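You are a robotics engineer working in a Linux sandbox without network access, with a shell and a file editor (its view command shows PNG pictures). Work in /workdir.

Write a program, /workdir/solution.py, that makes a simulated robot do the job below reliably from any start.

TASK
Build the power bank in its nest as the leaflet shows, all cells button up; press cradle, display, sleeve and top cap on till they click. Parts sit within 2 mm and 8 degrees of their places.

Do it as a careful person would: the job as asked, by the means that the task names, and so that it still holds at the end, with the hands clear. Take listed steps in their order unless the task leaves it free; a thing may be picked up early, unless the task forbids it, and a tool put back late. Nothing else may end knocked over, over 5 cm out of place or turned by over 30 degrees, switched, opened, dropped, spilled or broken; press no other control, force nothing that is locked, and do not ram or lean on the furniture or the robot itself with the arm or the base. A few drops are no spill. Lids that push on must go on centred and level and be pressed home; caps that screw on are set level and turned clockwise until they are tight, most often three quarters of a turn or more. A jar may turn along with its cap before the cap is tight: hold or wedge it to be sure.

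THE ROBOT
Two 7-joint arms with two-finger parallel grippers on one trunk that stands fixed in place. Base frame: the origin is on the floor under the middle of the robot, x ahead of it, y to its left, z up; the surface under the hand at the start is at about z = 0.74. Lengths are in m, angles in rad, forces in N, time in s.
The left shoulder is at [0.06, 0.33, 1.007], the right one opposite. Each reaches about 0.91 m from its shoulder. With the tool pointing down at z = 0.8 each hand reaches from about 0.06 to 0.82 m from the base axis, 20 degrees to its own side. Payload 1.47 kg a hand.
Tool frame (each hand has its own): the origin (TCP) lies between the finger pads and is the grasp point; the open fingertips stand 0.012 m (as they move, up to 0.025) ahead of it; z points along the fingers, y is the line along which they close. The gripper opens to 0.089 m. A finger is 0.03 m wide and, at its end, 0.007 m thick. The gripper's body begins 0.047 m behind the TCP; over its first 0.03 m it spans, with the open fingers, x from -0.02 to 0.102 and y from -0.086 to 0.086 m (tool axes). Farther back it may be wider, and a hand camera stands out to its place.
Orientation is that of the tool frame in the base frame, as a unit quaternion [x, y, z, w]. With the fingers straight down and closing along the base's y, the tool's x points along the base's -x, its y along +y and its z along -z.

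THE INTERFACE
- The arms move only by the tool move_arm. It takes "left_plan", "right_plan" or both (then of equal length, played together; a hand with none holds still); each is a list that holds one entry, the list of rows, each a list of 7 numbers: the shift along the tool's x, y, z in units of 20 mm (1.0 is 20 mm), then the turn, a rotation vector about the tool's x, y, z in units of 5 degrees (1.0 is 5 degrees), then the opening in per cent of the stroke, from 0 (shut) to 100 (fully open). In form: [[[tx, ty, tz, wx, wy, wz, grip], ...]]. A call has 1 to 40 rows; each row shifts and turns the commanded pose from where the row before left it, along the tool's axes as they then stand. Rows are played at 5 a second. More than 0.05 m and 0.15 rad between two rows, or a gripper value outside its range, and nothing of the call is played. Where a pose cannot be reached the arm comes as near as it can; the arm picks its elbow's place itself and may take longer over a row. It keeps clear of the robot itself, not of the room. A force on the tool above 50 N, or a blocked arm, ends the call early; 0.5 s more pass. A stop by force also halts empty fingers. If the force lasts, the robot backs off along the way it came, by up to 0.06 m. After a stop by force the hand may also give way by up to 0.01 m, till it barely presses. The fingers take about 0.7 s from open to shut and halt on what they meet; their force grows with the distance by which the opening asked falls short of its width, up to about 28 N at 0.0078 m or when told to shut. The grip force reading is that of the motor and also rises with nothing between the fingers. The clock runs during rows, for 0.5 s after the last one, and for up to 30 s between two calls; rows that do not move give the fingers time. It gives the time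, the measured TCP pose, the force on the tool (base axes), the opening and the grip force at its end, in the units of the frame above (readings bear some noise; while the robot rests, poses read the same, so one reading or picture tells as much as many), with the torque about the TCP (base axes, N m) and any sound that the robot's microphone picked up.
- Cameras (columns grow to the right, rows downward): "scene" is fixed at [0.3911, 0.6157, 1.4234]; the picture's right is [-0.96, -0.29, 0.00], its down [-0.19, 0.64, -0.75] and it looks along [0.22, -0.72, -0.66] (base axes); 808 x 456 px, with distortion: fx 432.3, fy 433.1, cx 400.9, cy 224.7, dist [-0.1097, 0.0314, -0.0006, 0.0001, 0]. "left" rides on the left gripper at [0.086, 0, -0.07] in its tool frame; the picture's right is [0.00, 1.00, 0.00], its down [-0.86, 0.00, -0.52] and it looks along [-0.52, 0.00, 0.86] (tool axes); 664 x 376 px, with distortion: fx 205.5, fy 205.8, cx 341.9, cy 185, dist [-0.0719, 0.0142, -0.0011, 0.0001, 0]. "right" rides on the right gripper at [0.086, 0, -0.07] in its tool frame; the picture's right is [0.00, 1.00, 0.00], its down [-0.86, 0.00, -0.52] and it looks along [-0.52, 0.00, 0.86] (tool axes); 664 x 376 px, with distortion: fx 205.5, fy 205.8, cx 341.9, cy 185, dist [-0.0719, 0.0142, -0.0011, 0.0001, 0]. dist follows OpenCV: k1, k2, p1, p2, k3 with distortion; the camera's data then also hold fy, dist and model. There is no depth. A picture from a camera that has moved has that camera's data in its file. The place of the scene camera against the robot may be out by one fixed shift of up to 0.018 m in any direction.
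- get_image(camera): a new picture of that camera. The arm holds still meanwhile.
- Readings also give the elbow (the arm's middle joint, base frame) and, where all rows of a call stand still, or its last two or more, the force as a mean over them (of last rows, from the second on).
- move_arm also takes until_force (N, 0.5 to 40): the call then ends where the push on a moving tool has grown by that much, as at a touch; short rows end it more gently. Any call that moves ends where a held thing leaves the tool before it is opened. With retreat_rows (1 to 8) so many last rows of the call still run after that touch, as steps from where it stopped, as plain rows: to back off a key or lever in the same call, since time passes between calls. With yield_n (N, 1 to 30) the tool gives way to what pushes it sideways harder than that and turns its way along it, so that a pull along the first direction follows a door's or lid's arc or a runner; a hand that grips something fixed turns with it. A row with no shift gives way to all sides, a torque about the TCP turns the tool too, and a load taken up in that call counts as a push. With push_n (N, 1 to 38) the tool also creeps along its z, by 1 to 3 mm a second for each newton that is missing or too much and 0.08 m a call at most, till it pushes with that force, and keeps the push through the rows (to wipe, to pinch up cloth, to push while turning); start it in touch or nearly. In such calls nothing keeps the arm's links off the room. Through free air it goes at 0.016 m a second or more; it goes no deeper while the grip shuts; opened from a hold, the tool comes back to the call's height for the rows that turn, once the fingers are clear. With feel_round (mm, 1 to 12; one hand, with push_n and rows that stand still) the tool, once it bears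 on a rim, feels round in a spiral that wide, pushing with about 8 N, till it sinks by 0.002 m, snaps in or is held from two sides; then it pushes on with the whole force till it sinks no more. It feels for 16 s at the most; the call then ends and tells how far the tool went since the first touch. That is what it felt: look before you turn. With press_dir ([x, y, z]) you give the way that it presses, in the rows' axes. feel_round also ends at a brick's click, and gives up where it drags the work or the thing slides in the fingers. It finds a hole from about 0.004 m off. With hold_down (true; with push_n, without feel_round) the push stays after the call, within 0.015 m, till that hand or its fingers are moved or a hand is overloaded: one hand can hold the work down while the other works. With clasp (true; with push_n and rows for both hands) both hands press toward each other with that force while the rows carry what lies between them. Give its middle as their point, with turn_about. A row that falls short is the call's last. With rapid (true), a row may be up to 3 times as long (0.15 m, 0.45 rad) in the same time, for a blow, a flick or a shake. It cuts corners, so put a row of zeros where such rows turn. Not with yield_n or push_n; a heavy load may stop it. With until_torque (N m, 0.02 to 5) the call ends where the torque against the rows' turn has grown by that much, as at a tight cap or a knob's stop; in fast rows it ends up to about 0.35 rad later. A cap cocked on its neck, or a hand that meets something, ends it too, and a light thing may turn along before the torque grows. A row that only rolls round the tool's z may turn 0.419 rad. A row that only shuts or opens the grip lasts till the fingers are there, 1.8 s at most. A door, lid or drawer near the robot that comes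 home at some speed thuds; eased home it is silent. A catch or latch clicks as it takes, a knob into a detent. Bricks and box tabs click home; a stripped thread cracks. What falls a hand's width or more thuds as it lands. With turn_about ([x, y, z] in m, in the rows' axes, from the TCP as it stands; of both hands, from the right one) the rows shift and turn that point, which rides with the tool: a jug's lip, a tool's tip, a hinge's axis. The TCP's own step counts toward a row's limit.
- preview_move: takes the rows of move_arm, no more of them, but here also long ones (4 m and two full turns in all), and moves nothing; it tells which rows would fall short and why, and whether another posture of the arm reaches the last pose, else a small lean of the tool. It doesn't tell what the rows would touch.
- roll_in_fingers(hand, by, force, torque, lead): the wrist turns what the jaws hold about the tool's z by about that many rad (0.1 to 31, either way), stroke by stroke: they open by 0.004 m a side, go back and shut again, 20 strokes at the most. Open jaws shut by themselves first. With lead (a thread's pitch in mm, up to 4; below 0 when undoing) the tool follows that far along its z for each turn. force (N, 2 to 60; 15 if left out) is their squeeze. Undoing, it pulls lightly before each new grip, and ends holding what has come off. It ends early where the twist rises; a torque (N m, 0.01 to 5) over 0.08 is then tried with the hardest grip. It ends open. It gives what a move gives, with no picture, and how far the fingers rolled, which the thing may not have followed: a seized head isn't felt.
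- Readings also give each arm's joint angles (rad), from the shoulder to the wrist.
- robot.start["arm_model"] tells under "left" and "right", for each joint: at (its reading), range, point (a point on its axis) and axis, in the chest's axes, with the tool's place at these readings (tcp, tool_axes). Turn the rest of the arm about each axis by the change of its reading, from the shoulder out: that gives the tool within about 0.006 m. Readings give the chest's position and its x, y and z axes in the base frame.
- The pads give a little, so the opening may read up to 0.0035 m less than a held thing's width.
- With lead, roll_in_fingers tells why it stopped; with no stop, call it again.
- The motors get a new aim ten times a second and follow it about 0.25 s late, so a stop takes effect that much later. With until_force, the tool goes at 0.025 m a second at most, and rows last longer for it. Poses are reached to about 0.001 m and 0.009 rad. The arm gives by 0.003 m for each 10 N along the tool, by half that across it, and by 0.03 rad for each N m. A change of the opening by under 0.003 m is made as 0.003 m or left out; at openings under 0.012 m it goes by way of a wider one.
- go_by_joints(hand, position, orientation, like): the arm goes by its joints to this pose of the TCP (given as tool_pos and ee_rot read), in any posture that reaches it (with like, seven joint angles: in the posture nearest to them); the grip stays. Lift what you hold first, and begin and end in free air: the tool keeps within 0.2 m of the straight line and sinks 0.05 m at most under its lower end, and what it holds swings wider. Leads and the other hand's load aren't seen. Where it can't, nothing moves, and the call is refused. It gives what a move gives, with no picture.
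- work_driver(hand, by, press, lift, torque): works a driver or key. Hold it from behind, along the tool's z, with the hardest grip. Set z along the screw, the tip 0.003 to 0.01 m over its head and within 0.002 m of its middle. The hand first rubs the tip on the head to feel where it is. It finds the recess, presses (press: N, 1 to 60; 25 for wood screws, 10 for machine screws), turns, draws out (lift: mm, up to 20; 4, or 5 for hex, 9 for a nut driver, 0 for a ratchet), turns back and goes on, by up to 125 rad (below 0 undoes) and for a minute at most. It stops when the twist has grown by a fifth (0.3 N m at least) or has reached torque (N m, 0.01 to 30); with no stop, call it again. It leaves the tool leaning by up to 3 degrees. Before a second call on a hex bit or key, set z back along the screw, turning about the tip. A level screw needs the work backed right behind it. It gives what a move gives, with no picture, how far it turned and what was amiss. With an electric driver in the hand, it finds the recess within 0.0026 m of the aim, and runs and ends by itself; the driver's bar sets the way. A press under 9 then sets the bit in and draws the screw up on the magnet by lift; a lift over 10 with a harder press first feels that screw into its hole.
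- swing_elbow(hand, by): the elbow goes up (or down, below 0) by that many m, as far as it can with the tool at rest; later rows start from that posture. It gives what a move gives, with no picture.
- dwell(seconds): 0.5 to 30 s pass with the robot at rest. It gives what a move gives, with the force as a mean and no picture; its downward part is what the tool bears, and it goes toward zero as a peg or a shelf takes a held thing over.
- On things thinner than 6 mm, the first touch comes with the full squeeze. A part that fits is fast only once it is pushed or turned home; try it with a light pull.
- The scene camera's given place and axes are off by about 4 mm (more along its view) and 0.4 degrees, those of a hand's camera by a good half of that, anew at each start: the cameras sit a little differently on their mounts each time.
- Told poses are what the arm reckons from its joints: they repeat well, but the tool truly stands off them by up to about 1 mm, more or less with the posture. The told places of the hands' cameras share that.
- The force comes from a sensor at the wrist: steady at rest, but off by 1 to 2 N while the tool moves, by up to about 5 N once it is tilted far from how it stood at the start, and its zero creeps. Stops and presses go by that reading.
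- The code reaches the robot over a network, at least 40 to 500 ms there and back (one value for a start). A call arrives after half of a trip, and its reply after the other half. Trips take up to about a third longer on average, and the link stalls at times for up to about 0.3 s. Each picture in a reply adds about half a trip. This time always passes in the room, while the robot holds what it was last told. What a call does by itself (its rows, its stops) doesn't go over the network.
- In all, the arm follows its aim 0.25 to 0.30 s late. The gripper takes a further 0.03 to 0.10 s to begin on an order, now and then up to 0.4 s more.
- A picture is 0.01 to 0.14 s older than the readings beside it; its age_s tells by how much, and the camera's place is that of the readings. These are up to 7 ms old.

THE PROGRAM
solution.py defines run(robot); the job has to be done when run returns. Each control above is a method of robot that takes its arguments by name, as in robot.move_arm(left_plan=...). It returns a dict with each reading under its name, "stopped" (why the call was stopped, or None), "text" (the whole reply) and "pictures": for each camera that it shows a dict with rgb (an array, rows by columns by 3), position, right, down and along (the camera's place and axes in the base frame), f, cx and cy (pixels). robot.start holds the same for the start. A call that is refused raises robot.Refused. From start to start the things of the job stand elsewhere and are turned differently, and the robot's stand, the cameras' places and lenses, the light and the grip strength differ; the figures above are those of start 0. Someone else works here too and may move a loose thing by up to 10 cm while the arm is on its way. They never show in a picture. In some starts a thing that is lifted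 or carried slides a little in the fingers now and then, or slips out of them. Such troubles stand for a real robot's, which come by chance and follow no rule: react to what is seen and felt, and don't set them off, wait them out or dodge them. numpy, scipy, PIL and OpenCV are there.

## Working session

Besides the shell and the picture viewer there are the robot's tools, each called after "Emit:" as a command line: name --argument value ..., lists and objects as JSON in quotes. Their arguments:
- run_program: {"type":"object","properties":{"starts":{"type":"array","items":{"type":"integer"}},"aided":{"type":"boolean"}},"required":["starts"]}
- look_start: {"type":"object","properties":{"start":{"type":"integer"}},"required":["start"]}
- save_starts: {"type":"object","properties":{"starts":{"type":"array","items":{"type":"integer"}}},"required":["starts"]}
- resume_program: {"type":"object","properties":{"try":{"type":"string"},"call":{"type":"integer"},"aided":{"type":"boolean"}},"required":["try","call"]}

Start 0 reads:
t: 0.0
left_tool_pos: [0.4366, 0.1533, 0.9957]
left_ee_rot: [0.0, 1.0, 0.0, 0.0]
left_contact_force: [0.0, 0.0, 0.0]
left_ft_torque: [0.0, 0.0, 0.0]
left_opening: 0.0888
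left_grip_force: 0.0
left_joint angles: [0.689, -0.201, -0.232, 2.166, -0.051, 1.171, -2.66]
left_elbow: [0.061, 0.3451, 1.3039]
right_tool_pos: [0.3998, -0.2332, 1.0668]
right_ee_rot: [0.0, 1.0, 0.0, 0.0]
right_contact_force: [0.0, 0.0, 0.0]
right_ft_torque: [0.0, 0.0, 0.0]
right_opening: 0.0888
right_grip_force: 0.1
right_joint angles: [1.33, -0.663, -0.757, 2.143, -0.438, 1.518, -2.428]
right_elbow: [0.06, -0.4841, 1.261]
chest position: [-0.0, -0.0001, 1.0069]
chest axes: [[1.0, 0.0004, 0.0], [-0.0004, 1.0, 0.0], [0.0, 0.0, 1.0]]
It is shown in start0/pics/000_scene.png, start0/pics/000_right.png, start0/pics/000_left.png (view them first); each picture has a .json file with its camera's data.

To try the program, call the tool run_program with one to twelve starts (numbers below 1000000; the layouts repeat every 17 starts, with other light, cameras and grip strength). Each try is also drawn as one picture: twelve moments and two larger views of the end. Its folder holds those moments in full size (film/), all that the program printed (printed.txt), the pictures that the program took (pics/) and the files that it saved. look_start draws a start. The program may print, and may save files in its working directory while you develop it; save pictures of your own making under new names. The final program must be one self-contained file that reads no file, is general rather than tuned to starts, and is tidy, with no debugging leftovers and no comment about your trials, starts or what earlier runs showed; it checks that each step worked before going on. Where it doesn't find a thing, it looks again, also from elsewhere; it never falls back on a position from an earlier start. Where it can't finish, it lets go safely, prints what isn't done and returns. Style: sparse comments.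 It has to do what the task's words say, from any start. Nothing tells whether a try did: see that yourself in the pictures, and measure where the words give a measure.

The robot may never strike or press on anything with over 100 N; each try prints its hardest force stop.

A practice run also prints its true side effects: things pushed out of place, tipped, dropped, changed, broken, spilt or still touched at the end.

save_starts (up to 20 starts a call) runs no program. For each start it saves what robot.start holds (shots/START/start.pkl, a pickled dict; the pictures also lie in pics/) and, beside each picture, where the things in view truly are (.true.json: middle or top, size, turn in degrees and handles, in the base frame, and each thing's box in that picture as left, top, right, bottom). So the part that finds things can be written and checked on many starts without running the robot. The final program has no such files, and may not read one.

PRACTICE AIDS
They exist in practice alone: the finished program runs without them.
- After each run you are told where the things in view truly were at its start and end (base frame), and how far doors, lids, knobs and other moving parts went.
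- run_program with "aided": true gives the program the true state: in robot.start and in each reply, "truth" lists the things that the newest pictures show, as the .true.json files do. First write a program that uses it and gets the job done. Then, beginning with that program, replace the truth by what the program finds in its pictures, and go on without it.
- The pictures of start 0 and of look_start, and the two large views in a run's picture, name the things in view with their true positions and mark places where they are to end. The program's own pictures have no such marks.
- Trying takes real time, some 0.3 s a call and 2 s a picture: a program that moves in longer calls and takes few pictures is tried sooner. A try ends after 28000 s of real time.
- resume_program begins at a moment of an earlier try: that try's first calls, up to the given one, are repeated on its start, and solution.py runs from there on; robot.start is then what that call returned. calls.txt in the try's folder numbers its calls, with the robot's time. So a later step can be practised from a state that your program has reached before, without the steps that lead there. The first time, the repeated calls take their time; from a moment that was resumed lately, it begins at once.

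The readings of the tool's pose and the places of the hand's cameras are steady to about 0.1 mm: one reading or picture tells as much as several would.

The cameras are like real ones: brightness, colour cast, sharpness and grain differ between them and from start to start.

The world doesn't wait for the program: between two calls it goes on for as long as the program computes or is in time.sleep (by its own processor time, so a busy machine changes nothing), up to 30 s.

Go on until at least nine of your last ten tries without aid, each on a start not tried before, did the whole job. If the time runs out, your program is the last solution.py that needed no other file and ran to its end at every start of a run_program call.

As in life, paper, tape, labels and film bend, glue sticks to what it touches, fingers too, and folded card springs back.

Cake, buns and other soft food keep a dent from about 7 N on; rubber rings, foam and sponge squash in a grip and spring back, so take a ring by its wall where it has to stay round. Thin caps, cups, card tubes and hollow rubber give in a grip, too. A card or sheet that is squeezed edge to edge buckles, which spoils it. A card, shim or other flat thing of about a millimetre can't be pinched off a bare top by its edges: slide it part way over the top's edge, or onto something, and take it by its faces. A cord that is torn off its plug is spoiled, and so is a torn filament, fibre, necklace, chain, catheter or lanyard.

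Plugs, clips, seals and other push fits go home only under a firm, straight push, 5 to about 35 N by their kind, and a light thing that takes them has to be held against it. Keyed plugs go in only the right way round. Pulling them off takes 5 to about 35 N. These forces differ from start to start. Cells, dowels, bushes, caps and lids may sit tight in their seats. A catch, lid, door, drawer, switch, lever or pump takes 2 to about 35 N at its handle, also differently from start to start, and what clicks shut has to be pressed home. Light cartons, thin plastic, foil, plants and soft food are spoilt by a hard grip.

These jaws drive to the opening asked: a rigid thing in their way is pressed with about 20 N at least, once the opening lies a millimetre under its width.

```bash
cd /workdir && ls -laR . | head -50 && cat start0/pics/*.json && nproc && free -g && python3 -c "import cv2, scipy, numpy; print(cv2.__version__, scipy.__version__, numpy.__version__)"; pip list 2>/dev/null
```

```text
.:
total 16
drwxr-xr-x  4 agent agent 4096 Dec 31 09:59 .
drwxr-xr-x 22 root  root  4096 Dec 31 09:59 ..
drwxr-xr-x  2 agent agent 4096 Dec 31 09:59 pics
drwxr-xr-x  3 agent agent 4096 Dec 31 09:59 start0

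./pics:
total 8
drwxr-xr-x 2 agent agent 4096 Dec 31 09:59 .
drwxr-xr-x 4 agent agent 4096 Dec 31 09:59 ..

./start0:
total 12
drwxr-xr-x 3 agent agent 4096 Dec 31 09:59 .
drwxr-xr-x 4 agent agent 4096 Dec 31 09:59 ..
drwxr-xr-x 2 agent agent 4096 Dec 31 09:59 pics

./start0/pics:
total 1048
drwxr-xr-x 2 agent agent   4096 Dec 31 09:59 .
drwxr-xr-x 3 agent agent   4096 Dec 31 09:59 ..
-rw-r--r-- 1 agent agent    274 Jan  1  1970 000_left.json
-rw-r--r-- 1 agent agent 285879 Jan  1  1970 000_left.png
-rw-r--r-- 1 agent agent    272 Jan  1  1970 000_right.json
-rw-r--r-- 1 agent agent 350044 Jan  1  1970 000_right.png
-rw-r--r-- 1 agent agent    277 Jan  1  1970 000_scene.json
-rw-r--r-- 1 agent agent 413360 Jan  1  1970 000_scene.png
{"position": [0.3519, 0.1528, 1.0651], "right": [-0.0018, 1.0, 0.0005], "down": [0.8565, 0.0012, 0.5162], "along": [0.5162, 0.0013, -0.8565], "f": 205.5, "cx": 341.9, "cy": 185.0, "fy": 205.8, "dist": [-0.0719, 0.0142, -0.0011, 0.0001, 0], "model": "radial", "age_s": 0.117}{"position": [0.3142, -0.2339, 1.1376], "right": [-0.0012, 1.0, -0.0], "down": [0.8561, 0.001, 0.5169], "along": [0.5169, 0.0005, -0.8561], "f": 205.5, "cx": 341.9, "cy": 185.0, "fy": 205.8, "dist": [-0.0719, 0.0142, -0.0011, 0.0001, 0], "model": "radial", "age_s": 0.103}{"position": [0.3911, 0.6157, 1.4234], "right": [-0.9571, -0.2899, 0.0], "down": [-0.1923, 0.635, -0.7482], "along": [0.2169, -0.7161, -0.6635], "f": 432.3, "cx": 400.9, "cy": 224.7, "fy": 433.1, "dist": [-0.1097, 0.0314, -0.0006, 0.0001, 0], "model": "radial", "age_s": 0.125}2
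               total        used        free      shared  buff/cache   available
Mem:               3           0           3           0           0           3
Swap:              0           0           0
4.12.0 1.16.1 2.3.5
```

View /workdir/start0/pics/000_scene.png

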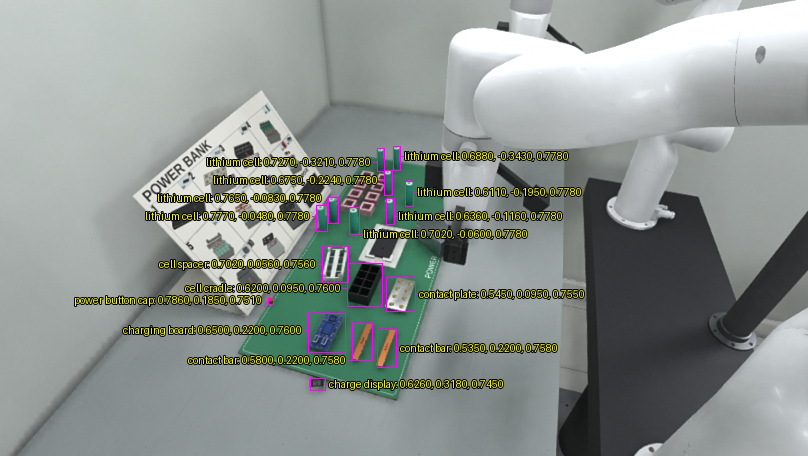

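View /workdir/start0/pics/000_left.png

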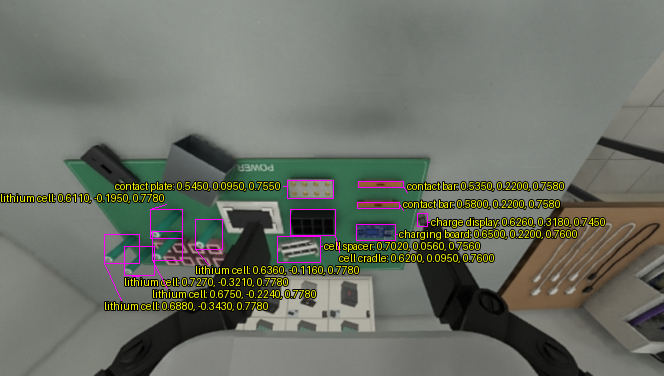

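View /workdir/start0/pics/000_right.png

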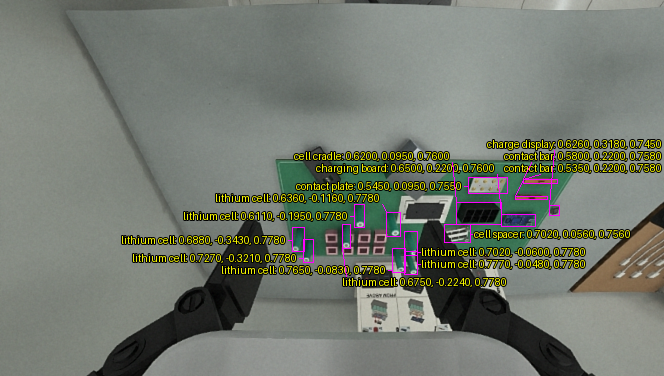

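Emit:
save_starts --starts '[0,1,2,3,4,5,6,7,8,9,10,11,12,13,14,15,16]'

```text
shots/0: start.pkl, pics/000_scene.true.json, pics/000_right.true.json, pics/000_left.true.json
shots/1: start.pkl, pics/000_scene.true.json, pics/000_right.true.json, pics/000_left.true.json
shots/2: start.pkl, pics/000_scene.true.json, pics/000_right.true.json, pics/000_left.true.json
shots/3: start.pkl, pics/000_scene.true.json, pics/000_right.true.json, pics/000_left.true.json
shots/4: start.pkl, pics/000_scene.true.json, pics/000_right.true.json, pics/000_left.true.json
shots/5: start.pkl, pics/000_scene.true.json, pics/000_right.true.json, pics/000_left.true.json
shots/6: start.pkl, pics/000_scene.true.json, pics/000_right.true.json, pics/000_left.true.json
shots/7: start.pkl, pics/000_scene.true.json, pics/000_right.true.json, pics/000_left.true.json
shots/8: start.pkl, pics/000_scene.true.json, pics/000_right.true.json, pics/000_left.true.json
shots/9: start.pkl, pics/000_scene.true.json, pics/000_right.true.json, pics/000_left.true.json
shots/10: start.pkl, pics/000_scene.true.json, pics/000_right.true.json, pics/000_left.true.json
shots/11: start.pkl, pics/000_scene.true.json, pics/000_right.true.json, pics/000_left.true.json
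shots/12: start.pkl, pics/000_scene.true.json, pics/000_right.true.json, pics/000_left.true.json
shots/13: start.pkl, pics/000_scene.true.json, pics/000_right.true.json, pics/000_left.true.json
shots/14: start.pkl, pics/000_scene.true.json, pics/000_right.true.json, pics/000_left.true.json
shots/15: start.pkl, pics/000_scene.true.json, pics/000_right.true.json, pics/000_left.true.json
shots/16: start.pkl, pics/000_scene.true.json, pics/000_right.true.json, pics/000_left.true.json
```

Emit:
look_start --start 1

```text
t: 0.0
left_tool_pos: [0.3793, 0.0978, 1.0645]
left_ee_rot: [-0.001, 1.0, 0.001, 0.0]
left_contact_force: [0.0, 0.0, 0.0]
left_ft_torque: [0.0, 0.0, 0.0]
left_opening: 0.0888
left_grip_force: 0.1
left_joint angles: [0.759, -0.286, -0.112, 2.054, -0.033, 1.374, -2.482]
left_elbow: [0.0398, 0.3569, 1.3028]
right_tool_pos: [0.4672, -0.2128, 1.0013]
right_ee_rot: [-0.001, 1.0, 0.0, 0.0]
right_contact_force: [0.0, 0.0, 0.0]
right_ft_torque: [0.0, 0.0, 0.0]
right_opening: 0.0888
right_grip_force: 0.1
right_joint angles: [1.658, -0.548, -1.154, 2.1, -0.513, 1.319, -2.436]
right_elbow: [0.1201, -0.4601, 1.268]
chest position: [-0.0001, -0.0003, 1.0069]
chest axes: [[1.0, 0.0004, 0.0], [-0.0004, 1.0, 0.0], [0.0, 0.0, 1.0]]
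pictures: runs/002_start1/pics/000_scene.png, runs/002_start1/pics/000_right.png, runs/002_start1/pics/000_left.png
```

```bash
cd /workdir && ls shots/0 shots/0/pics && for c in scene left right; do python3 -c "
import json
d=json.load(open('shots/0/pics/000_$c.true.json'))
print(type(d))
if isinstance(d,dict):
  for k,v in d.items():
    if isinstance(v,list):
      print(k)
      for x in v: print('  ',x)
    else: print(k,v)
else:
  for x in d: print(x)
"; done; python3 -c "
import pickle
d=pickle.load(open('shots/0/start.pkl','rb'))
for k,v in d.items():
  if k=='pictures':
    for c,p in v.items(): print(c,{a:(b if a!='rgb' else b.shape) for a,b in p.items()})
  else: print(k,v)
"
```

```text
shots/0:
pics
start.pkl

shots/0/pics:
000_left.json
000_left.png
000_left.true.json
000_right.json
000_right.png
000_right.true.json
000_scene.json
000_scene.png
000_scene.true.json
<class 'dict'>
time_s 0.0
things
   {'name': 'contact plate', 'centre': [0.545, 0.095, 0.755], 'size': [0.079, 0.038, 0.003], 'yaw': -90.0, 'tilt': 0, 'foot_top_z': [0.754, 0.757], 'box': [386, 277, 415, 311]}
   {'name': 'lithium cell', 'centre': [0.636, -0.116, 0.778], 'size': [0.018, 0.018, 0.065], 'yaw': -35.0, 'tilt': 0, 'foot_top_z': [0.746, 0.811], 'box': [386, 198, 394, 224]}
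   {'name': 'lithium cell', 'centre': [0.765, -0.083, 0.778], 'size': [0.018, 0.018, 0.065], 'yaw': 90.0, 'tilt': 0, 'foot_top_z': [0.746, 0.811], 'box': [328, 197, 338, 223]}
   {'name': 'lithium cell', 'centre': [0.702, -0.06, 0.778], 'size': [0.018, 0.018, 0.065], 'yaw': 75.0, 'tilt': 0, 'foot_top_z': [0.746, 0.811], 'box': [349, 207, 359, 234]}
   {'name': 'lithium cell', 'centre': [0.727, -0.321, 0.778], 'size': [0.018, 0.018, 0.065], 'yaw': -96.0, 'tilt': 0, 'foot_top_z': [0.746, 0.811], 'box': [377, 148, 384, 171]}
   {'name': 'lithium cell', 'centre': [0.611, -0.195, 0.778], 'size': [0.018, 0.018, 0.065], 'yaw': 100.0, 'tilt': 0, 'foot_top_z': [0.746, 0.811], 'box': [405, 181, 413, 206]}
   {'name': 'lithium cell', 'centre': [0.675, -0.224, 0.778], 'size': [0.018, 0.018, 0.065], 'yaw': -164.0, 'tilt': 0, 'foot_top_z': [0.746, 0.811], 'box': [384, 170, 392, 195]}
   {'name': 'lithium cell', 'centre': [0.777, -0.048, 0.778], 'size': [0.018, 0.018, 0.065], 'yaw': -34.0, 'tilt': 0, 'foot_top_z': [0.746, 0.811], 'box': [316, 205, 327, 231]}
   {'name': 'lithium cell', 'centre': [0.688, -0.343, 0.778], 'size': [0.018, 0.018, 0.065], 'yaw': 12.0, 'tilt': 0, 'foot_top_z': [0.746, 0.811], 'box': [393, 146, 400, 170]}
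   {'name': 'cell spacer', 'centre': [0.702, 0.056, 0.756], 'size': [0.083, 0.042, 0.02], 'yaw': 105.0, 'tilt': 0, 'foot_top_z': [0.746, 0.766], 'box': [322, 246, 348, 282]}
   {'name': 'contact bar', 'centre': [0.535, 0.22, 0.758], 'size': [0.078, 0.01, 0.008], 'yaw': -90.0, 'tilt': 0, 'foot_top_z': [0.754, 0.762], 'box': [377, 329, 396, 367]}
   {'name': 'contact bar', 'centre': [0.58, 0.22, 0.758], 'size': [0.078, 0.01, 0.008], 'yaw': -90.0, 'tilt': 0, 'foot_top_z': [0.754, 0.762], 'box': [352, 323, 372, 360]}
   {'name': 'charging board', 'centre': [0.65, 0.22, 0.76], 'size': [0.078, 0.037, 0.011], 'yaw': -90.0, 'tilt': 0, 'foot_top_z': [0.754, 0.765], 'box': [308, 313, 345, 352]}
   {'name': 'power button cap', 'centre': [0.786, 0.185, 0.751], 'size': [0.009, 0.009, 0.01], 'yaw': -137.0, 'tilt': 0, 'foot_top_z': [0.746, 0.756], 'box': [268, 298, 273, 304]}
   {'name': 'cell cradle', 'centre': [0.62, 0.095, 0.76], 'size': [0.083, 0.042, 0.028], 'yaw': -90.0, 'tilt': 0, 'foot_top_z': [0.746, 0.774], 'box': [347, 263, 382, 306]}
   {'name': 'charge display', 'centre': [0.626, 0.318, 0.745], 'size': [0.024, 0.014, 0.01], 'yaw': 22.0, 'tilt': 0, 'foot_top_z': [0.74, 0.75], 'box': [310, 378, 325, 390]}
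<class 'dict'>
time_s 0.0
things
   {'name': 'contact plate', 'centre': [0.545, 0.095, 0.755], 'size': [0.079, 0.038, 0.003], 'yaw': -90.0, 'tilt': 0, 'foot_top_z': [0.754, 0.757], 'box': [287, 180, 333, 198]}
   {'name': 'lithium cell', 'centre': [0.636, -0.116, 0.778], 'size': [0.018, 0.018, 0.065], 'yaw': -35.0, 'tilt': 0, 'foot_top_z': [0.746, 0.811], 'box': [195, 219, 222, 249]}
   {'name': 'lithium cell', 'centre': [0.765, -0.083, 0.778], 'size': [0.018, 0.018, 0.065], 'yaw': 90.0, 'tilt': 0, 'foot_top_z': [0.746, 0.811]}
   {'name': 'lithium cell', 'centre': [0.702, -0.06, 0.778], 'size': [0.018, 0.018, 0.065], 'yaw': 75.0, 'tilt': 0, 'foot_top_z': [0.746, 0.811]}
   {'name': 'lithium cell', 'centre': [0.727, -0.321, 0.778], 'size': [0.018, 0.018, 0.065], 'yaw': -96.0, 'tilt': 0, 'foot_top_z': [0.746, 0.811], 'box': [124, 246, 154, 275]}
   {'name': 'lithium cell', 'centre': [0.611, -0.195, 0.778], 'size': [0.018, 0.018, 0.065], 'yaw': 100.0, 'tilt': 0, 'foot_top_z': [0.746, 0.811], 'box': [150, 209, 182, 238]}
   {'name': 'lithium cell', 'centre': [0.675, -0.224, 0.778], 'size': [0.018, 0.018, 0.065], 'yaw': -164.0, 'tilt': 0, 'foot_top_z': [0.746, 0.811], 'box': [152, 231, 182, 260]}
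   {'name': 'lithium cell', 'centre': [0.777, -0.048, 0.778], 'size': [0.018, 0.018, 0.065], 'yaw': -34.0, 'tilt': 0, 'foot_top_z': [0.746, 0.811]}
   {'name': 'lithium cell', 'centre': [0.688, -0.343, 0.778], 'size': [0.018, 0.018, 0.065], 'yaw': 12.0, 'tilt': 0, 'foot_top_z': [0.746, 0.811], 'box': [104, 234, 139, 263]}
   {'name': 'cell spacer', 'centre': [0.702, 0.056, 0.756], 'size': [0.083, 0.042, 0.02], 'yaw': 105.0, 'tilt': 0, 'foot_top_z': [0.746, 0.766], 'box': [277, 236, 320, 262]}
   {'name': 'contact bar', 'centre': [0.535, 0.22, 0.758], 'size': [0.078, 0.01, 0.008], 'yaw': -90.0, 'tilt': 0, 'foot_top_z': [0.754, 0.762], 'box': [358, 181, 403, 187]}
   {'name': 'contact bar', 'centre': [0.58, 0.22, 0.758], 'size': [0.078, 0.01, 0.008], 'yaw': -90.0, 'tilt': 0, 'foot_top_z': [0.754, 0.762], 'box': [357, 202, 399, 208]}
   {'name': 'charging board', 'centre': [0.65, 0.22, 0.76], 'size': [0.078, 0.037, 0.011], 'yaw': -90.0, 'tilt': 0, 'foot_top_z': [0.754, 0.765], 'box': [356, 224, 395, 240]}
   {'name': 'power button cap', 'centre': [0.786, 0.185, 0.751], 'size': [0.009, 0.009, 0.01], 'yaw': -137.0, 'tilt': 0, 'foot_top_z': [0.746, 0.756]}
   {'name': 'cell cradle', 'centre': [0.62, 0.095, 0.76], 'size': [0.083, 0.042, 0.028], 'yaw': -90.0, 'tilt': 0, 'foot_top_z': [0.746, 0.774], 'box': [290, 209, 335, 235]}
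   {'name': 'charge display', 'centre': [0.626, 0.318, 0.745], 'size': [0.024, 0.014, 0.01], 'yaw': 22.0, 'tilt': 0, 'foot_top_z': [0.74, 0.75], 'box': [417, 213, 427, 226]}
<class 'dict'>
time_s 0.0
things
   {'name': 'contact plate', 'centre': [0.545, 0.095, 0.755], 'size': [0.079, 0.038, 0.003], 'yaw': -90.0, 'tilt': 0, 'foot_top_z': [0.754, 0.757], 'box': [468, 177, 507, 193]}
   {'name': 'lithium cell', 'centre': [0.636, -0.116, 0.778], 'size': [0.018, 0.018, 0.065], 'yaw': -35.0, 'tilt': 0, 'foot_top_z': [0.746, 0.811], 'box': [386, 212, 400, 236]}
   {'name': 'lithium cell', 'centre': [0.765, -0.083, 0.778], 'size': [0.018, 0.018, 0.065], 'yaw': 90.0, 'tilt': 0, 'foot_top_z': [0.746, 0.811], 'box': [392, 248, 405, 272]}
   {'name': 'lithium cell', 'centre': [0.702, -0.06, 0.778], 'size': [0.018, 0.018, 0.065], 'yaw': 75.0, 'tilt': 0, 'foot_top_z': [0.746, 0.811], 'box': [404, 231, 417, 255]}
   {'name': 'lithium cell', 'centre': [0.727, -0.321, 0.778], 'size': [0.018, 0.018, 0.065], 'yaw': -96.0, 'tilt': 0, 'foot_top_z': [0.746, 0.811], 'box': [303, 239, 313, 262]}
   {'name': 'lithium cell', 'centre': [0.611, -0.195, 0.778], 'size': [0.018, 0.018, 0.065], 'yaw': 100.0, 'tilt': 0, 'foot_top_z': [0.746, 0.811], 'box': [354, 204, 364, 227]}
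   {'name': 'lithium cell', 'centre': [0.675, -0.224, 0.778], 'size': [0.018, 0.018, 0.065], 'yaw': -164.0, 'tilt': 0, 'foot_top_z': [0.746, 0.811], 'box': [342, 224, 350, 248]}
   {'name': 'lithium cell', 'centre': [0.777, -0.048, 0.778], 'size': [0.018, 0.018, 0.065], 'yaw': -34.0, 'tilt': 0, 'foot_top_z': [0.746, 0.811], 'box': [404, 251, 417, 274]}
   {'name': 'lithium cell', 'centre': [0.688, -0.343, 0.778], 'size': [0.018, 0.018, 0.065], 'yaw': 12.0, 'tilt': 0, 'foot_top_z': [0.746, 0.811], 'box': [292, 227, 304, 251]}
   {'name': 'cell spacer', 'centre': [0.702, 0.056, 0.756], 'size': [0.083, 0.042, 0.02], 'yaw': 105.0, 'tilt': 0, 'foot_top_z': [0.746, 0.766], 'box': [444, 224, 470, 242]}
   {'name': 'contact bar', 'centre': [0.535, 0.22, 0.758], 'size': [0.078, 0.01, 0.008], 'yaw': -90.0, 'tilt': 0, 'foot_top_z': [0.754, 0.762], 'box': [523, 179, 557, 183]}
   {'name': 'contact bar', 'centre': [0.58, 0.22, 0.758], 'size': [0.078, 0.01, 0.008], 'yaw': -90.0, 'tilt': 0, 'foot_top_z': [0.754, 0.762], 'box': [515, 196, 547, 199]}
   {'name': 'charging board', 'centre': [0.65, 0.22, 0.76], 'size': [0.078, 0.037, 0.011], 'yaw': -90.0, 'tilt': 0, 'foot_top_z': [0.754, 0.765], 'box': [501, 214, 535, 226]}
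   {'name': 'power button cap', 'centre': [0.786, 0.185, 0.751], 'size': [0.009, 0.009, 0.01], 'yaw': -137.0, 'tilt': 0, 'foot_top_z': [0.746, 0.756]}
   {'name': 'cell cradle', 'centre': [0.62, 0.095, 0.76], 'size': [0.083, 0.042, 0.028], 'yaw': -90.0, 'tilt': 0, 'foot_top_z': [0.746, 0.774], 'box': [456, 202, 501, 224]}
   {'name': 'charge display', 'centre': [0.626, 0.318, 0.745], 'size': [0.024, 0.014, 0.01], 'yaw': 22.0, 'tilt': 0, 'foot_top_z': [0.74, 0.75], 'box': [549, 205, 559, 215]}
stopped None
text t: 0.0
left_tool_pos: [0.4366, 0.1533, 0.9957]
left_ee_rot: [0.0, 1.0, 0.0, 0.0]
left_contact_force: [0.0, 0.0, 0.0]
left_ft_torque: [0.0, 0.0, 0.0]
left_opening: 0.0888
left_grip_force: 0.0
left_joint angles: [0.689, -0.201, -0.232, 2.166, -0.051, 1.171, -2.66]
left_elbow: [0.061, 0.3451, 1.3039]
right_tool_pos: [0.3998, -0.2332, 1.0668]
right_ee_rot: [0.0, 1.0, 0.0, 0.0]
right_contact_force: [0.0, 0.0, 0.0]
right_ft_torque: [0.0, 0.0, 0.0]
right_opening: 0.0888
right_grip_force: 0.1
right_joint angles: [1.33, -0.663, -0.757, 2.143, -0.438, 1.518, -2.428]
right_elbow: [0.06, -0.4841, 1.261]
chest position: [-0.0, -0.0001, 1.0069]
chest axes: [[1.0, 0.0004, 0.0], [-0.0004, 1.0, 0.0], [0.0, 0.0, 1.0]]
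t 0.0
left_tool_pos [0.4366, 0.1533, 0.9957]
left_ee_rot [0.0, 1.0, 0.0, 0.0]
left_contact_force [0.0, 0.0, 0.0]
left_ft_torque [0.0, 0.0, 0.0]
left_opening 0.0888
left_grip_force 0.0
left_joint angles [0.689, -0.201, -0.232, 2.166, -0.051, 1.171, -2.66]
left_elbow [0.061, 0.3451, 1.3039]
right_tool_pos [0.3998, -0.2332, 1.0668]
right_ee_rot [0.0, 1.0, 0.0, 0.0]
right_contact_force [0.0, 0.0, 0.0]
right_ft_torque [0.0, 0.0, 0.0]
right_opening 0.0888
right_grip_force 0.1
right_joint angles [1.33, -0.663, -0.757, 2.143, -0.438, 1.518, -2.428]
right_elbow [0.06, -0.4841, 1.261]
chest position [-0.0, -0.0001, 1.0069]
chest axes [[1.0, 0.0004, 0.0], [-0.0004, 1.0, 0.0], [0.0, 0.0, 1.0]]
scene {'position': array([0.3911, 0.6157, 1.4234]), 'right': array([-0.9571, -0.2899,  0.    ]), 'down': array([-0.1923,  0.635 , -0.7482]), 'along': array([ 0.2169, -0.7161, -0.6635]), 'f': 432.3, 'cx': 400.9, 'cy': 224.7, 'fy': 433.1, 'dist': array([-1.097e-01,  3.140e-02, -6.000e-04,  1.000e-04,  0.000e+00]), 'model': 'radial', 'age_s': 0.125, 'rgb': (456, 808, 3)}
right {'position': array([ 0.3142, -0.2339,  1.1376]), 'right': array([-0.0012,  1.    , -0.    ]), 'down': array([0.8561, 0.001 , 0.5169]), 'along': array([ 5.169e-01,  5.000e-04, -8.561e-01]), 'f': 205.5, 'cx': 341.9, 'cy': 185.0, 'fy': 205.8, 'dist': array([-0.0719,  0.0142, -0.0011,  0.0001,  0.    ]), 'model': 'radial', 'age_s': 0.103, 'rgb': (376, 664, 3)}
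left {'position': array([0.3519, 0.1528, 1.0651]), 'right': array([-1.8e-03,  1.0e+00,  5.0e-04]), 'down': array([0.8565, 0.0012, 0.5162]), 'along': array([ 0.5162,  0.0013, -0.8565]), 'f': 205.5, 'cx': 341.9, 'cy': 185.0, 'fy': 205.8, 'dist': array([-0.0719,  0.0142, -0.0011,  0.0001,  0.    ]), 'model': 'radial', 'age_s': 0.117, 'rgb': (376, 664, 3)}
arm_model {'left': {'at': [0.68993, -0.20106, -0.23283, 2.16665, -0.05009, 1.17164, -2.66006], 'range': [[-3.05433, 3.05433], [-2.02458, 2.05949], [-3.05433, 3.05433], [-0.05236, 3.15905], [-3.05433, 3.05433], [-1.65806, 3.10669], [-3.05433, 3.05433]], 'point': [[0.06, 0.33, 0.0], [0.06, 0.33, 0.0], [0.0149, 0.3673, 0.2871], [0.0612, 0.3447, 0.2973], [0.3694, 0.1883, 0.2353], [0.3694, 0.1883, 0.2353], [0.4367, 0.1531, 0.1383]], 'axis': [[0.0, 0.0, -1.0], [0.6364, 0.7713, 0.0], [0.1541, -0.1271, -0.9798], [0.4448, 0.8944, -0.0461], [-0.8167, 0.4262, 0.3891], [0.4627, 0.8865, 0.0], [0.0004, -0.0002, 1.0]], 'slides': [False, False, False, False, False, False, False], 'tcp': [0.4366, 0.1531, -0.0115], 'tool_axes': [[-1.0, -0.0005, 0.0004], [-0.0005, 1.0, 0.0002], [-0.0004, 0.0002, -1.0]]}, 'right': {'at': [1.33081, -0.6627, -0.75817, 2.14361, -0.43773, 1.51844, -2.42793], 'range': [[-3.05433, 3.05433], [-2.02458, 2.05949], [-3.05433, 3.05433], [-0.05236, 3.15905], [-3.05433, 3.05433], [-1.65806, 3.10669], [-3.05433, 3.05433]], 'point': [[0.06, -0.33, 0.0], [0.06, -0.33, 0.0], [0.0171, -0.5051, 0.231], [0.0594, -0.4845, 0.2544], [0.3422, -0.283, 0.3068], [0.3422, -0.283, 0.3068], [0.3997, -0.2333, 0.2098]], 'axis': [[0.0, 0.0, 1.0], [-0.9713, 0.2378, 0.0], [-0.1463, -0.5976, 0.7884], [-0.5763, 0.6992, 0.4231], [0.7549, 0.6537, -0.052], [-0.6546, 0.756, -0.0003], [0.0004, 0.0, -1.0]], 'slides': [False, False, False, False, False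, False, False], 'tcp': [0.3997, -0.2333, 0.06], 'tool_axes': [[-1.0, 0.0, -0.0004], [0.0, 1.0, 0.0001], [0.0004, 0.0, -1.0]]}}
```

View /workdir/runs/002_start1/pics/000_scene.png

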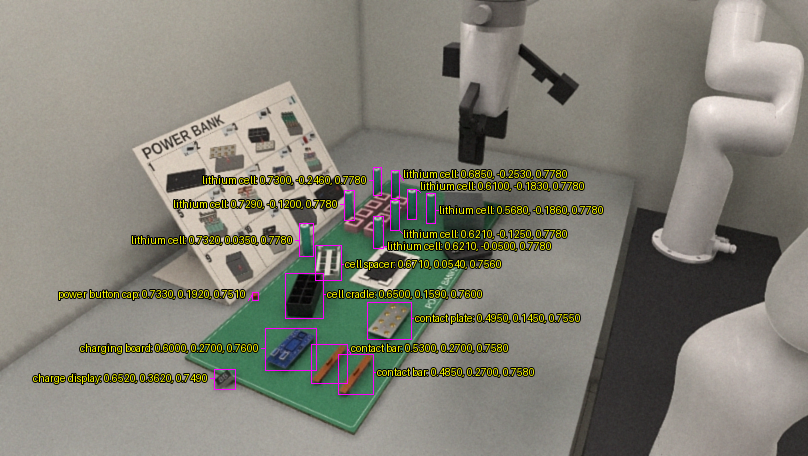

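```bash
cd /workdir && python3 -c "
import json
for s in range(17):
  print('start',s)
  seen={}
  for c in ['scene','left','right']:
    d=json.load(open(f'shots/{s}/pics/000_{c}.true.json'))
    for x in d['things']:
      seen[(x['name'],tuple(x['centre']))]=x
  print('  cells',[ (x['centre'][0],x['centre'][1], x['foot_top_z'][0], x['tilt']) for k,x in seen.items() if k[0]=='lithium cell'])
  print('  ',[(x['name'],x['centre'],x['yaw'],x['tilt']) for k,x in seen.items() if k[0]!='lithium cell'])
" | cut -c1-900
python3 -c "
import cv2,numpy as np
ims=[cv2.imread(f'shots/{s}/pics/000_scene.png') for s in range(17)]
for k in range(3):
  sub=ims[k*6:(k+1)*6]
  while len(sub)<6: sub.append(np.zeros_like(ims[0]))
  cv2.imwrite(f'/tmp/m{k}.png',np.vstack([np.hstack(sub[i*2:i*2+2]) for i in range(3)]))
"
```

```text
start 0
  cells [(0.636, -0.116, 0.746, 0), (0.765, -0.083, 0.746, 0), (0.702, -0.06, 0.746, 0), (0.727, -0.321, 0.746, 0), (0.611, -0.195, 0.746, 0), (0.675, -0.224, 0.746, 0), (0.777, -0.048, 0.746, 0), (0.688, -0.343, 0.746, 0)]
   [('contact plate', [0.545, 0.095, 0.755], -90.0, 0), ('cell spacer', [0.702, 0.056, 0.756], 105.0, 0), ('contact bar', [0.535, 0.22, 0.758], -90.0, 0), ('contact bar', [0.58, 0.22, 0.758], -90.0, 0), ('charging board', [0.65, 0.22, 0.76], -90.0, 0), ('power button cap', [0.786, 0.185, 0.751], -137.0, 0), ('cell cradle', [0.62, 0.095, 0.76], -90.0, 0), ('charge display', [0.626, 0.318, 0.745], 22.0, 0)]
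start 1
  cells [(0.621, -0.125, 0.746, 0), (0.732, 0.035, 0.746, 0), (0.568, -0.186, 0.746, 0), (0.73, -0.246, 0.746, 0), (0.729, -0.12, 0.746, 0), (0.621, -0.05, 0.746, 0), (0.61, -0.183, 0.746, 0), (0.685, -0.253, 0.746, 0)]
   [('contact plate', [0.495, 0.145, 0.755], -90.0, 0), ('cell spacer', [0.671, 0.054, 0.756], -60.0, 0), ('contact bar', [0.485, 0.27, 0.758], -90.0, 0), ('contact bar', [0.53, 0.27, 0.758], -90.0, 0), ('charging board', [0.6, 0.27, 0.76], -90.0, 0), ('power button cap', [0.733, 0.192, 0.751], 35.0, 0), ('cell cradle', [0.65, 0.159, 0.76], 111.0, 0), ('charge display', [0.652, 0.362, 0.749], -114.0, 19)]
start 2
  cells [(0.692, -0.018, 0.746, 0), (0.638, -0.025, 0.746, 0), (0.739, 0.033, 0.746, 0), (0.655, -0.304, 0.746, 0), (0.652, 0.022, 0.746, 0), (0.578, -0.098, 0.746, 0), (0.564, -0.142, 0.746, 0), (0.698, -0.239, 0.746, 0)]
   [('contact plate', [0.495, 0.145, 0.755], -90.0, 0), ('cell spacer', [0.682, 0.112, 0.756], -171.0, 0), ('contact bar', [0.485, 0.27, 0.758], -90.0, 0), ('contact bar', [0.53, 0.27, 0.758], -90.0, 0), ('charging board', [0.6, 0.27, 0.76], -90.0, 0), ('power button cap', [0.7, 0.188, 0.751], -147.0, 0), ('cell cradle', [0.57, 0.145, 0.76], -90.0, 0), ('charge display', [0.555, 0.347, 0.751], -56.0, 0)]
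start 3
  cells [(0.571, 0.04, 0.746, 0), (0.548, 0.088, 0.746, 0), (0.699, 0.077, 0.746, 0), (0.622, -0.334, 0.746, 0), (0.69, 0.004, 0.746, 0), (0.564, -0.166, 0.746, 0), (0.614, -0.187, 0.746, 0), (0.581, -0.421, 0.737, 90)]
   [('contact plate', [0.495, 0.095, 0.755], -90.0, 0), ('cell spacer', [0.65, 0.095, 0.756], -90.0, 0), ('contact bar', [0.485, 0.22, 0.758], -90.0, 0), ('contact bar', [0.53, 0.22, 0.758], -90.0, 0), ('charging board', [0.6, 0.22, 0.76], -90.0, 0), ('power button cap', [0.723, 0.01, 0.751], 55.0, 0), ('cell cradle', [0.68, -0.083, 0.76], 179.0, 0), ('charge display', [0.718, 0.318, 0.745], 83.0, 0)]
start 4
  cells [(0.775, -0.095, 0.746, 0), (0.761, -0.001, 0.746, 0), (0.786, -0.193, 0.746, 0), (0.692, -0.359, 0.746, 0), (0.753, -0.134, 0.746, 0), (0.623, -0.222, 0.746, 0), (0.718, -0.127, 0.746, 0), (0.606, -0.321, 0.746, 0)]
   [('contact plate', [0.545, 0.045, 0.755], -90.0, 0), ('cell spacer', [0.747, 0.129, 0.756], -40.0, 0), ('contact bar', [0.535, 0.17, 0.758], -90.0, 0), ('contact bar', [0.58, 0.17, 0.758], -90.0, 0), ('charging board', [0.65, 0.17, 0.76], -90.0, 0), ('power button cap', [0.688, -0.081, 0.751], 153.0, 0), ('cell cradle', [0.642, 0.059, 0.76], 158.0, 0), ('charge display', [0.646, 0.236, 0.751], 112.0, 0)]
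start 5
  cells [(0.629, 0.067, 0.746, 0), (0.655, 0.01, 0.746, 0), (0.578, -0.192, 0.746, 0), (0.595, -0.284, 0.746, 0), (0.621, -0.038, 0.746, 0), (0.721, 0.029, 0.746, 0), (0.734, -0.133, 0.746, 0), (0.701, -0.251, 0.746, 0)]
   [('contact plate', [0.495, 0.145, 0.755], -90.0, 0), ('cell spacer', [0.654, 0.119, 0.756], -8.0, 0), ('contact bar', [0.485, 0.27, 0.758], -90.0, 0), ('contact bar', [0.53, 0.27, 0.758], -90.0, 0), ('charging board', [0.6, 0.27, 0.76], -90.0, 0), ('cell cradle', [0.57, 0.145, 0.76], -90.0, 0), ('charge display', [0.724, 0.284, 0.751], 171.0, 0), ('metal sleeve', [0.446, -0.134, 0.769], -14.0, 90)]
start 6
  cells [(0.698, 0.216, 0.746, 0), (0.715, 0.063, 0.746, 0), (0.59, -0.033, 0.746, 0), (0.614, -0.232, 0.746, 0), (0.677, 0.022, 0.746, 0), (0.723, -0.009, 0.746, 0), (0.578, -0.08, 0.746, 0), (0.658, -0.255, 0.746, 0)]
   [('contact plate', [0.495, 0.195, 0.755], -90.0, 0), ('cell spacer', [0.651, 0.136, 0.756], 93.0, 0), ('contact bar', [0.485, 0.32, 0.758], -90.0, 0), ('contact bar', [0.53, 0.32, 0.758], -90.0, 0), ('charging board', [0.6, 0.32, 0.76], -90.0, 0), ('power button cap', [0.695, 0.126, 0.751], -64.0, 0), ('cell cradle', [0.57, 0.195, 0.76], -90.0, 0), ('charge display', [0.651, 0.319, 0.751], -166.0, 0)]
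start 7
  cells [(0.682, 0.147, 0.746, 0), (0.608, -0.038, 0.746, 0), (0.589, -0.134, 0.746, 0), (0.584, -0.18, 0.746, 0), (0.7, 0.183, 0.746, 0), (0.737, -0.041, 0.746, 0), (0.619, -0.009, 0.746, 0), (0.719, -0.256, 0.746, 0)]
   [('contact plate', [0.495, 0.195, 0.755], -90.0, 0), ('cell spacer', [0.613, 0.215, 0.756], -32.0, 0), ('contact bar', [0.485, 0.32, 0.758], -90.0, 0), ('contact bar', [0.53, 0.32, 0.758], -90.0, 0), ('charging board', [0.6, 0.32, 0.76], -90.0, 0), ('power button cap', [0.617, 0.107, 0.751], -55.0, 0), ('cell cradle', [0.696, 0.073, 0.76], 7.0, 0), ('charge display', [0.641, 0.4, 0.751], -166.0, 0)]
start 8
  cells [(0.786, -0.137, 0.746, 0), (0.789, -0.183, 0.746, 0), (0.644, -0.201, 0.746, 0), (0.7, -0.261, 0.746, 0), (0.632, -0.158, 0.746, 0), (0.709, -0.096, 0.746, 0), (0.775, -0.038, 0.746, 0), (0.663, -0.362, 0.746, 0)]
   [('contact plate', [0.545, 0.095, 0.755], -90.0, 0), ('cell spacer', [0.738, 0.039, 0.756], 45.0, 0), ('contact bar', [0.535, 0.22, 0.758], -90.0, 0), ('contact bar', [0.58, 0.22, 0.758], -90.0, 0), ('charging board', [0.65, 0.22, 0.76], -90.0, 0), ('power button cap', [0.646, -0.103, 0.751], -88.0, 0), ('cell cradle', [0.644, 0.074, 0.76], 70.0, 0), ('charge display', [0.759, 0.29, 0.751], 44.0, 0)]
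start 9
  cells [(0.602, -0.176, 0.746, 0), (0.566, -0.253, 0.746, 0), (0.654, -0.034, 0.746, 0), (0.596, -0.291, 0.746, 0), (0.717, 0.073, 0.746, 0), (0.626, -0.246, 0.746, 0), (0.7, -0.027, 0.746, 0), (0.706, -0.338, 0.746, 0)]
   [('contact plate', [0.495, 0.095, 0.755], -90.0, 0), ('cell spacer', [0.654, 0.077, 0.756], 101.0, 0), ('contact bar', [0.485, 0.22, 0.758], -90.0, 0), ('contact bar', [0.53, 0.22, 0.758], -90.0, 0), ('charging board', [0.6, 0.22, 0.76], -90.0, 0), ('power button cap', [0.657, 0.0, 0.751], 58.0, 0), ('cell cradle', [0.549, 0.117, 0.76], -90.0, 0), ('charge display', [0.566, 0.309, 0.749], -136.0, 23)]
start 10
  cells [(0.673, -0.21, 0.748, 0), (0.605, -0.117, 0.746, 0), (0.731, -0.098, 0.746, 0), (0.731, -0.28, 0.746, 0), (0.643, 0.057, 0.746, 0), (0.573, -0.195, 0.746, 0), (0.732, -0.183, 0.746, 0), (0.559, -0.28, 0.746, 0)]
   [('contact plate', [0.495, 0.145, 0.755], -90.0, 0), ('cell spacer', [0.703, 0.177, 0.756], 147.0, 0), ('contact bar', [0.485, 0.27, 0.758], -90.0, 0), ('contact bar', [0.53, 0.27, 0.758], -90.0, 0), ('charging board', [0.6, 0.27, 0.76], -90.0, 0), ('power button cap', [0.642, -0.019, 0.751], -10.0, 0), ('cell cradle', [0.572, 0.166, 0.76], 47.0, 0), ('charge display', [0.597, 0.354, 0.751], -142.0, 0)]
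start 11
  cells [(0.698, -0.074, 0.746, 0), (0.67, -0.027, 0.746, 0), (0.564, -0.251, 0.746, 0), (0.642, -0.335, 0.746, 0), (0.692, 0.016, 0.746, 0), (0.643, -0.07, 0.746, 0), (0.717, -0.03, 0.746, 0), (0.606, -0.32, 0.746, 0)]
   [('contact plate', [0.495, 0.095, 0.755], -90.0, 0), ('cell spacer', [0.69, 0.087, 0.756], 170.0, 0), ('contact bar', [0.485, 0.22, 0.758], -90.0, 0), ('contact bar', [0.53, 0.22, 0.758], -90.0, 0), ('charging board', [0.6, 0.22, 0.76], -90.0, 0), ('power button cap', [0.617, -0.009, 0.751], -63.0, 0), ('cell cradle', [0.589, 0.123, 0.76], 108.0, 0), ('charge display', [0.704, 0.222, 0.751], 148.0, 0)]
start 12
  cells [(0.556, -0.083, 0.746, 0), (0.762, -0.024, 0.739, 40), (0.574, -0.139, 0.746, 0), (0.687, -0.26, 0.746, 0), (0.688, 0.074, 0.746, 0), (0.638, -0.04, 0.746, 0), (0.738, 0.045, 0.746, 0), (0.598, -0.268, 0.746, 0)]
   [('contact plate', [0.495, 0.145, 0.755], -90.0, 0), ('cell spacer', [0.701, 0.184, 0.756], -36.0, 0), ('contact bar', [0.485, 0.27, 0.758], -90.0, 0), ('contact bar', [0.53, 0.27, 0.758], -90.0, 0), ('charging board', [0.6, 0.27, 0.76], -90.0, 0), ('power button cap', [0.649, 0.071, 0.751], 156.0, 0), ('cell cradle', [0.57, 0.145, 0.76], -90.0, 0), ('charge display', [0.655, 0.281, 0.751], -173.0, 0)]
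start 13
  cells [(0.626, -0.19, 0.746, 0), (0.64, -0.249, 0.746, 0), (0.759, -0.131, 0.746, 0), (0.643, -0.392, 0.746, 0), (0.707, -0.073, 0.746, 0), (0.66, -0.301, 0.746, 0), (0.716, -0.017, 0.746, 0), (0.783, -0.321, 0.746, 0)]
   [('contact plate', [0.545, 0.045, 0.755], -90.0, 0), ('cell spacer', [0.744, 0.064, 0.756], -115.0, 0), ('contact bar', [0.535, 0.17, 0.758], -90.0, 0), ('contact bar', [0.58, 0.17, 0.758], -90.0, 0), ('charging board', [0.65, 0.17, 0.76], -90.0, 0), ('cell cradle', [0.644, 0.072, 0.76], -101.0, 0), ('charge display', [0.727, 0.233, 0.751], -86.0, 0), ('metal sleeve', [0.457, -0.186, 0.767], 85.0, 85)]
start 14
  cells [(0.734, 0.079, 0.746, 0), (0.725, -0.051, 0.746, 0), (0.58, -0.126, 0.746, 0), (0.7, -0.343, 0.746, 0), (0.622, -0.258, 0.746, 0), (0.718, -0.104, 0.746, 0), (0.636, 0.022, 0.746, 0), (0.754, -0.324, 0.74, 0)]
   [('contact plate', [0.495, 0.095, 0.755], -90.0, 0), ('cell spacer', [0.634, -0.055, 0.756], 89.0, 0), ('contact bar', [0.485, 0.22, 0.758], -90.0, 0), ('contact bar', [0.53, 0.22, 0.758], -90.0, 0), ('charging board', [0.6, 0.22, 0.76], -90.0, 0), ('power button cap', [0.581, 0.159, 0.751], -46.0, 0), ('cell cradle', [0.57, 0.095, 0.76], -90.0, 0), ('charge display', [0.579, 0.302, 0.751], -42.0, 0)]
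start 15
  cells [(0.554, -0.087, 0.746, 0), (0.692, 0.014, 0.746, 0), (0.562, -0.051, 0.746, 0), (0.739, -0.176, 0.746, 0), (0.59, -0.089, 0.746, 0), (0.731, -0.029, 0.746, 0), (0.629, 0.1, 0.746, 0), (0.647, -0.199, 0.746, 0)]
   [('contact plate', [0.495, 0.195, 0.755], -90.0, 0), ('cell spacer', [0.712, 0.144, 0.756], -71.0, 0), ('contact bar', [0.485, 0.32, 0.758], -90.0, 0), ('contact bar', [0.53, 0.32, 0.758], -90.0, 0), ('charging board', [0.6, 0.32, 0.76], -90.0, 0), ('power button cap', [0.727, 0.067, 0.751], 55.0, 0), ('cell cradle', [0.57, 0.195, 0.76], -90.0, 0), ('charge display', [0.72, 0.367, 0.751], 115.0, 0)]
start 16
  cells [(0.746, 0.195, 0.746, 0), (0.625, -0.087, 0.746, 0), (0.778, 0.019, 0.746, 0), (0.765, -0.252, 0.746, 0), (0.731, 0.01, 0.746, 0), (0.783, 0.107, 0.746, 0), (0.615, -0.009, 0.746, 0), (0.685, -0.257, 0.746, 0)]
   [('contact plate', [0.545, 0.195, 0.755], -90.0, 0), ('cell spacer', [0.709, 0.097, 0.756], 156.0, 0), ('contact bar', [0.535, 0.32, 0.758], -90.0, 0), ('contact bar', [0.58, 0.32, 0.758], -90.0, 0), ('charging board', [0.65, 0.32, 0.76], -90.0, 0), ('cell cradle', [0.62, 0.195, 0.76], -90.0, 0), ('charge display', [0.707, 0.4, 0.751], -37.0, 0), ('metal sleeve', [0.544, -0.244, 0.769], 12.0, 90)]
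```

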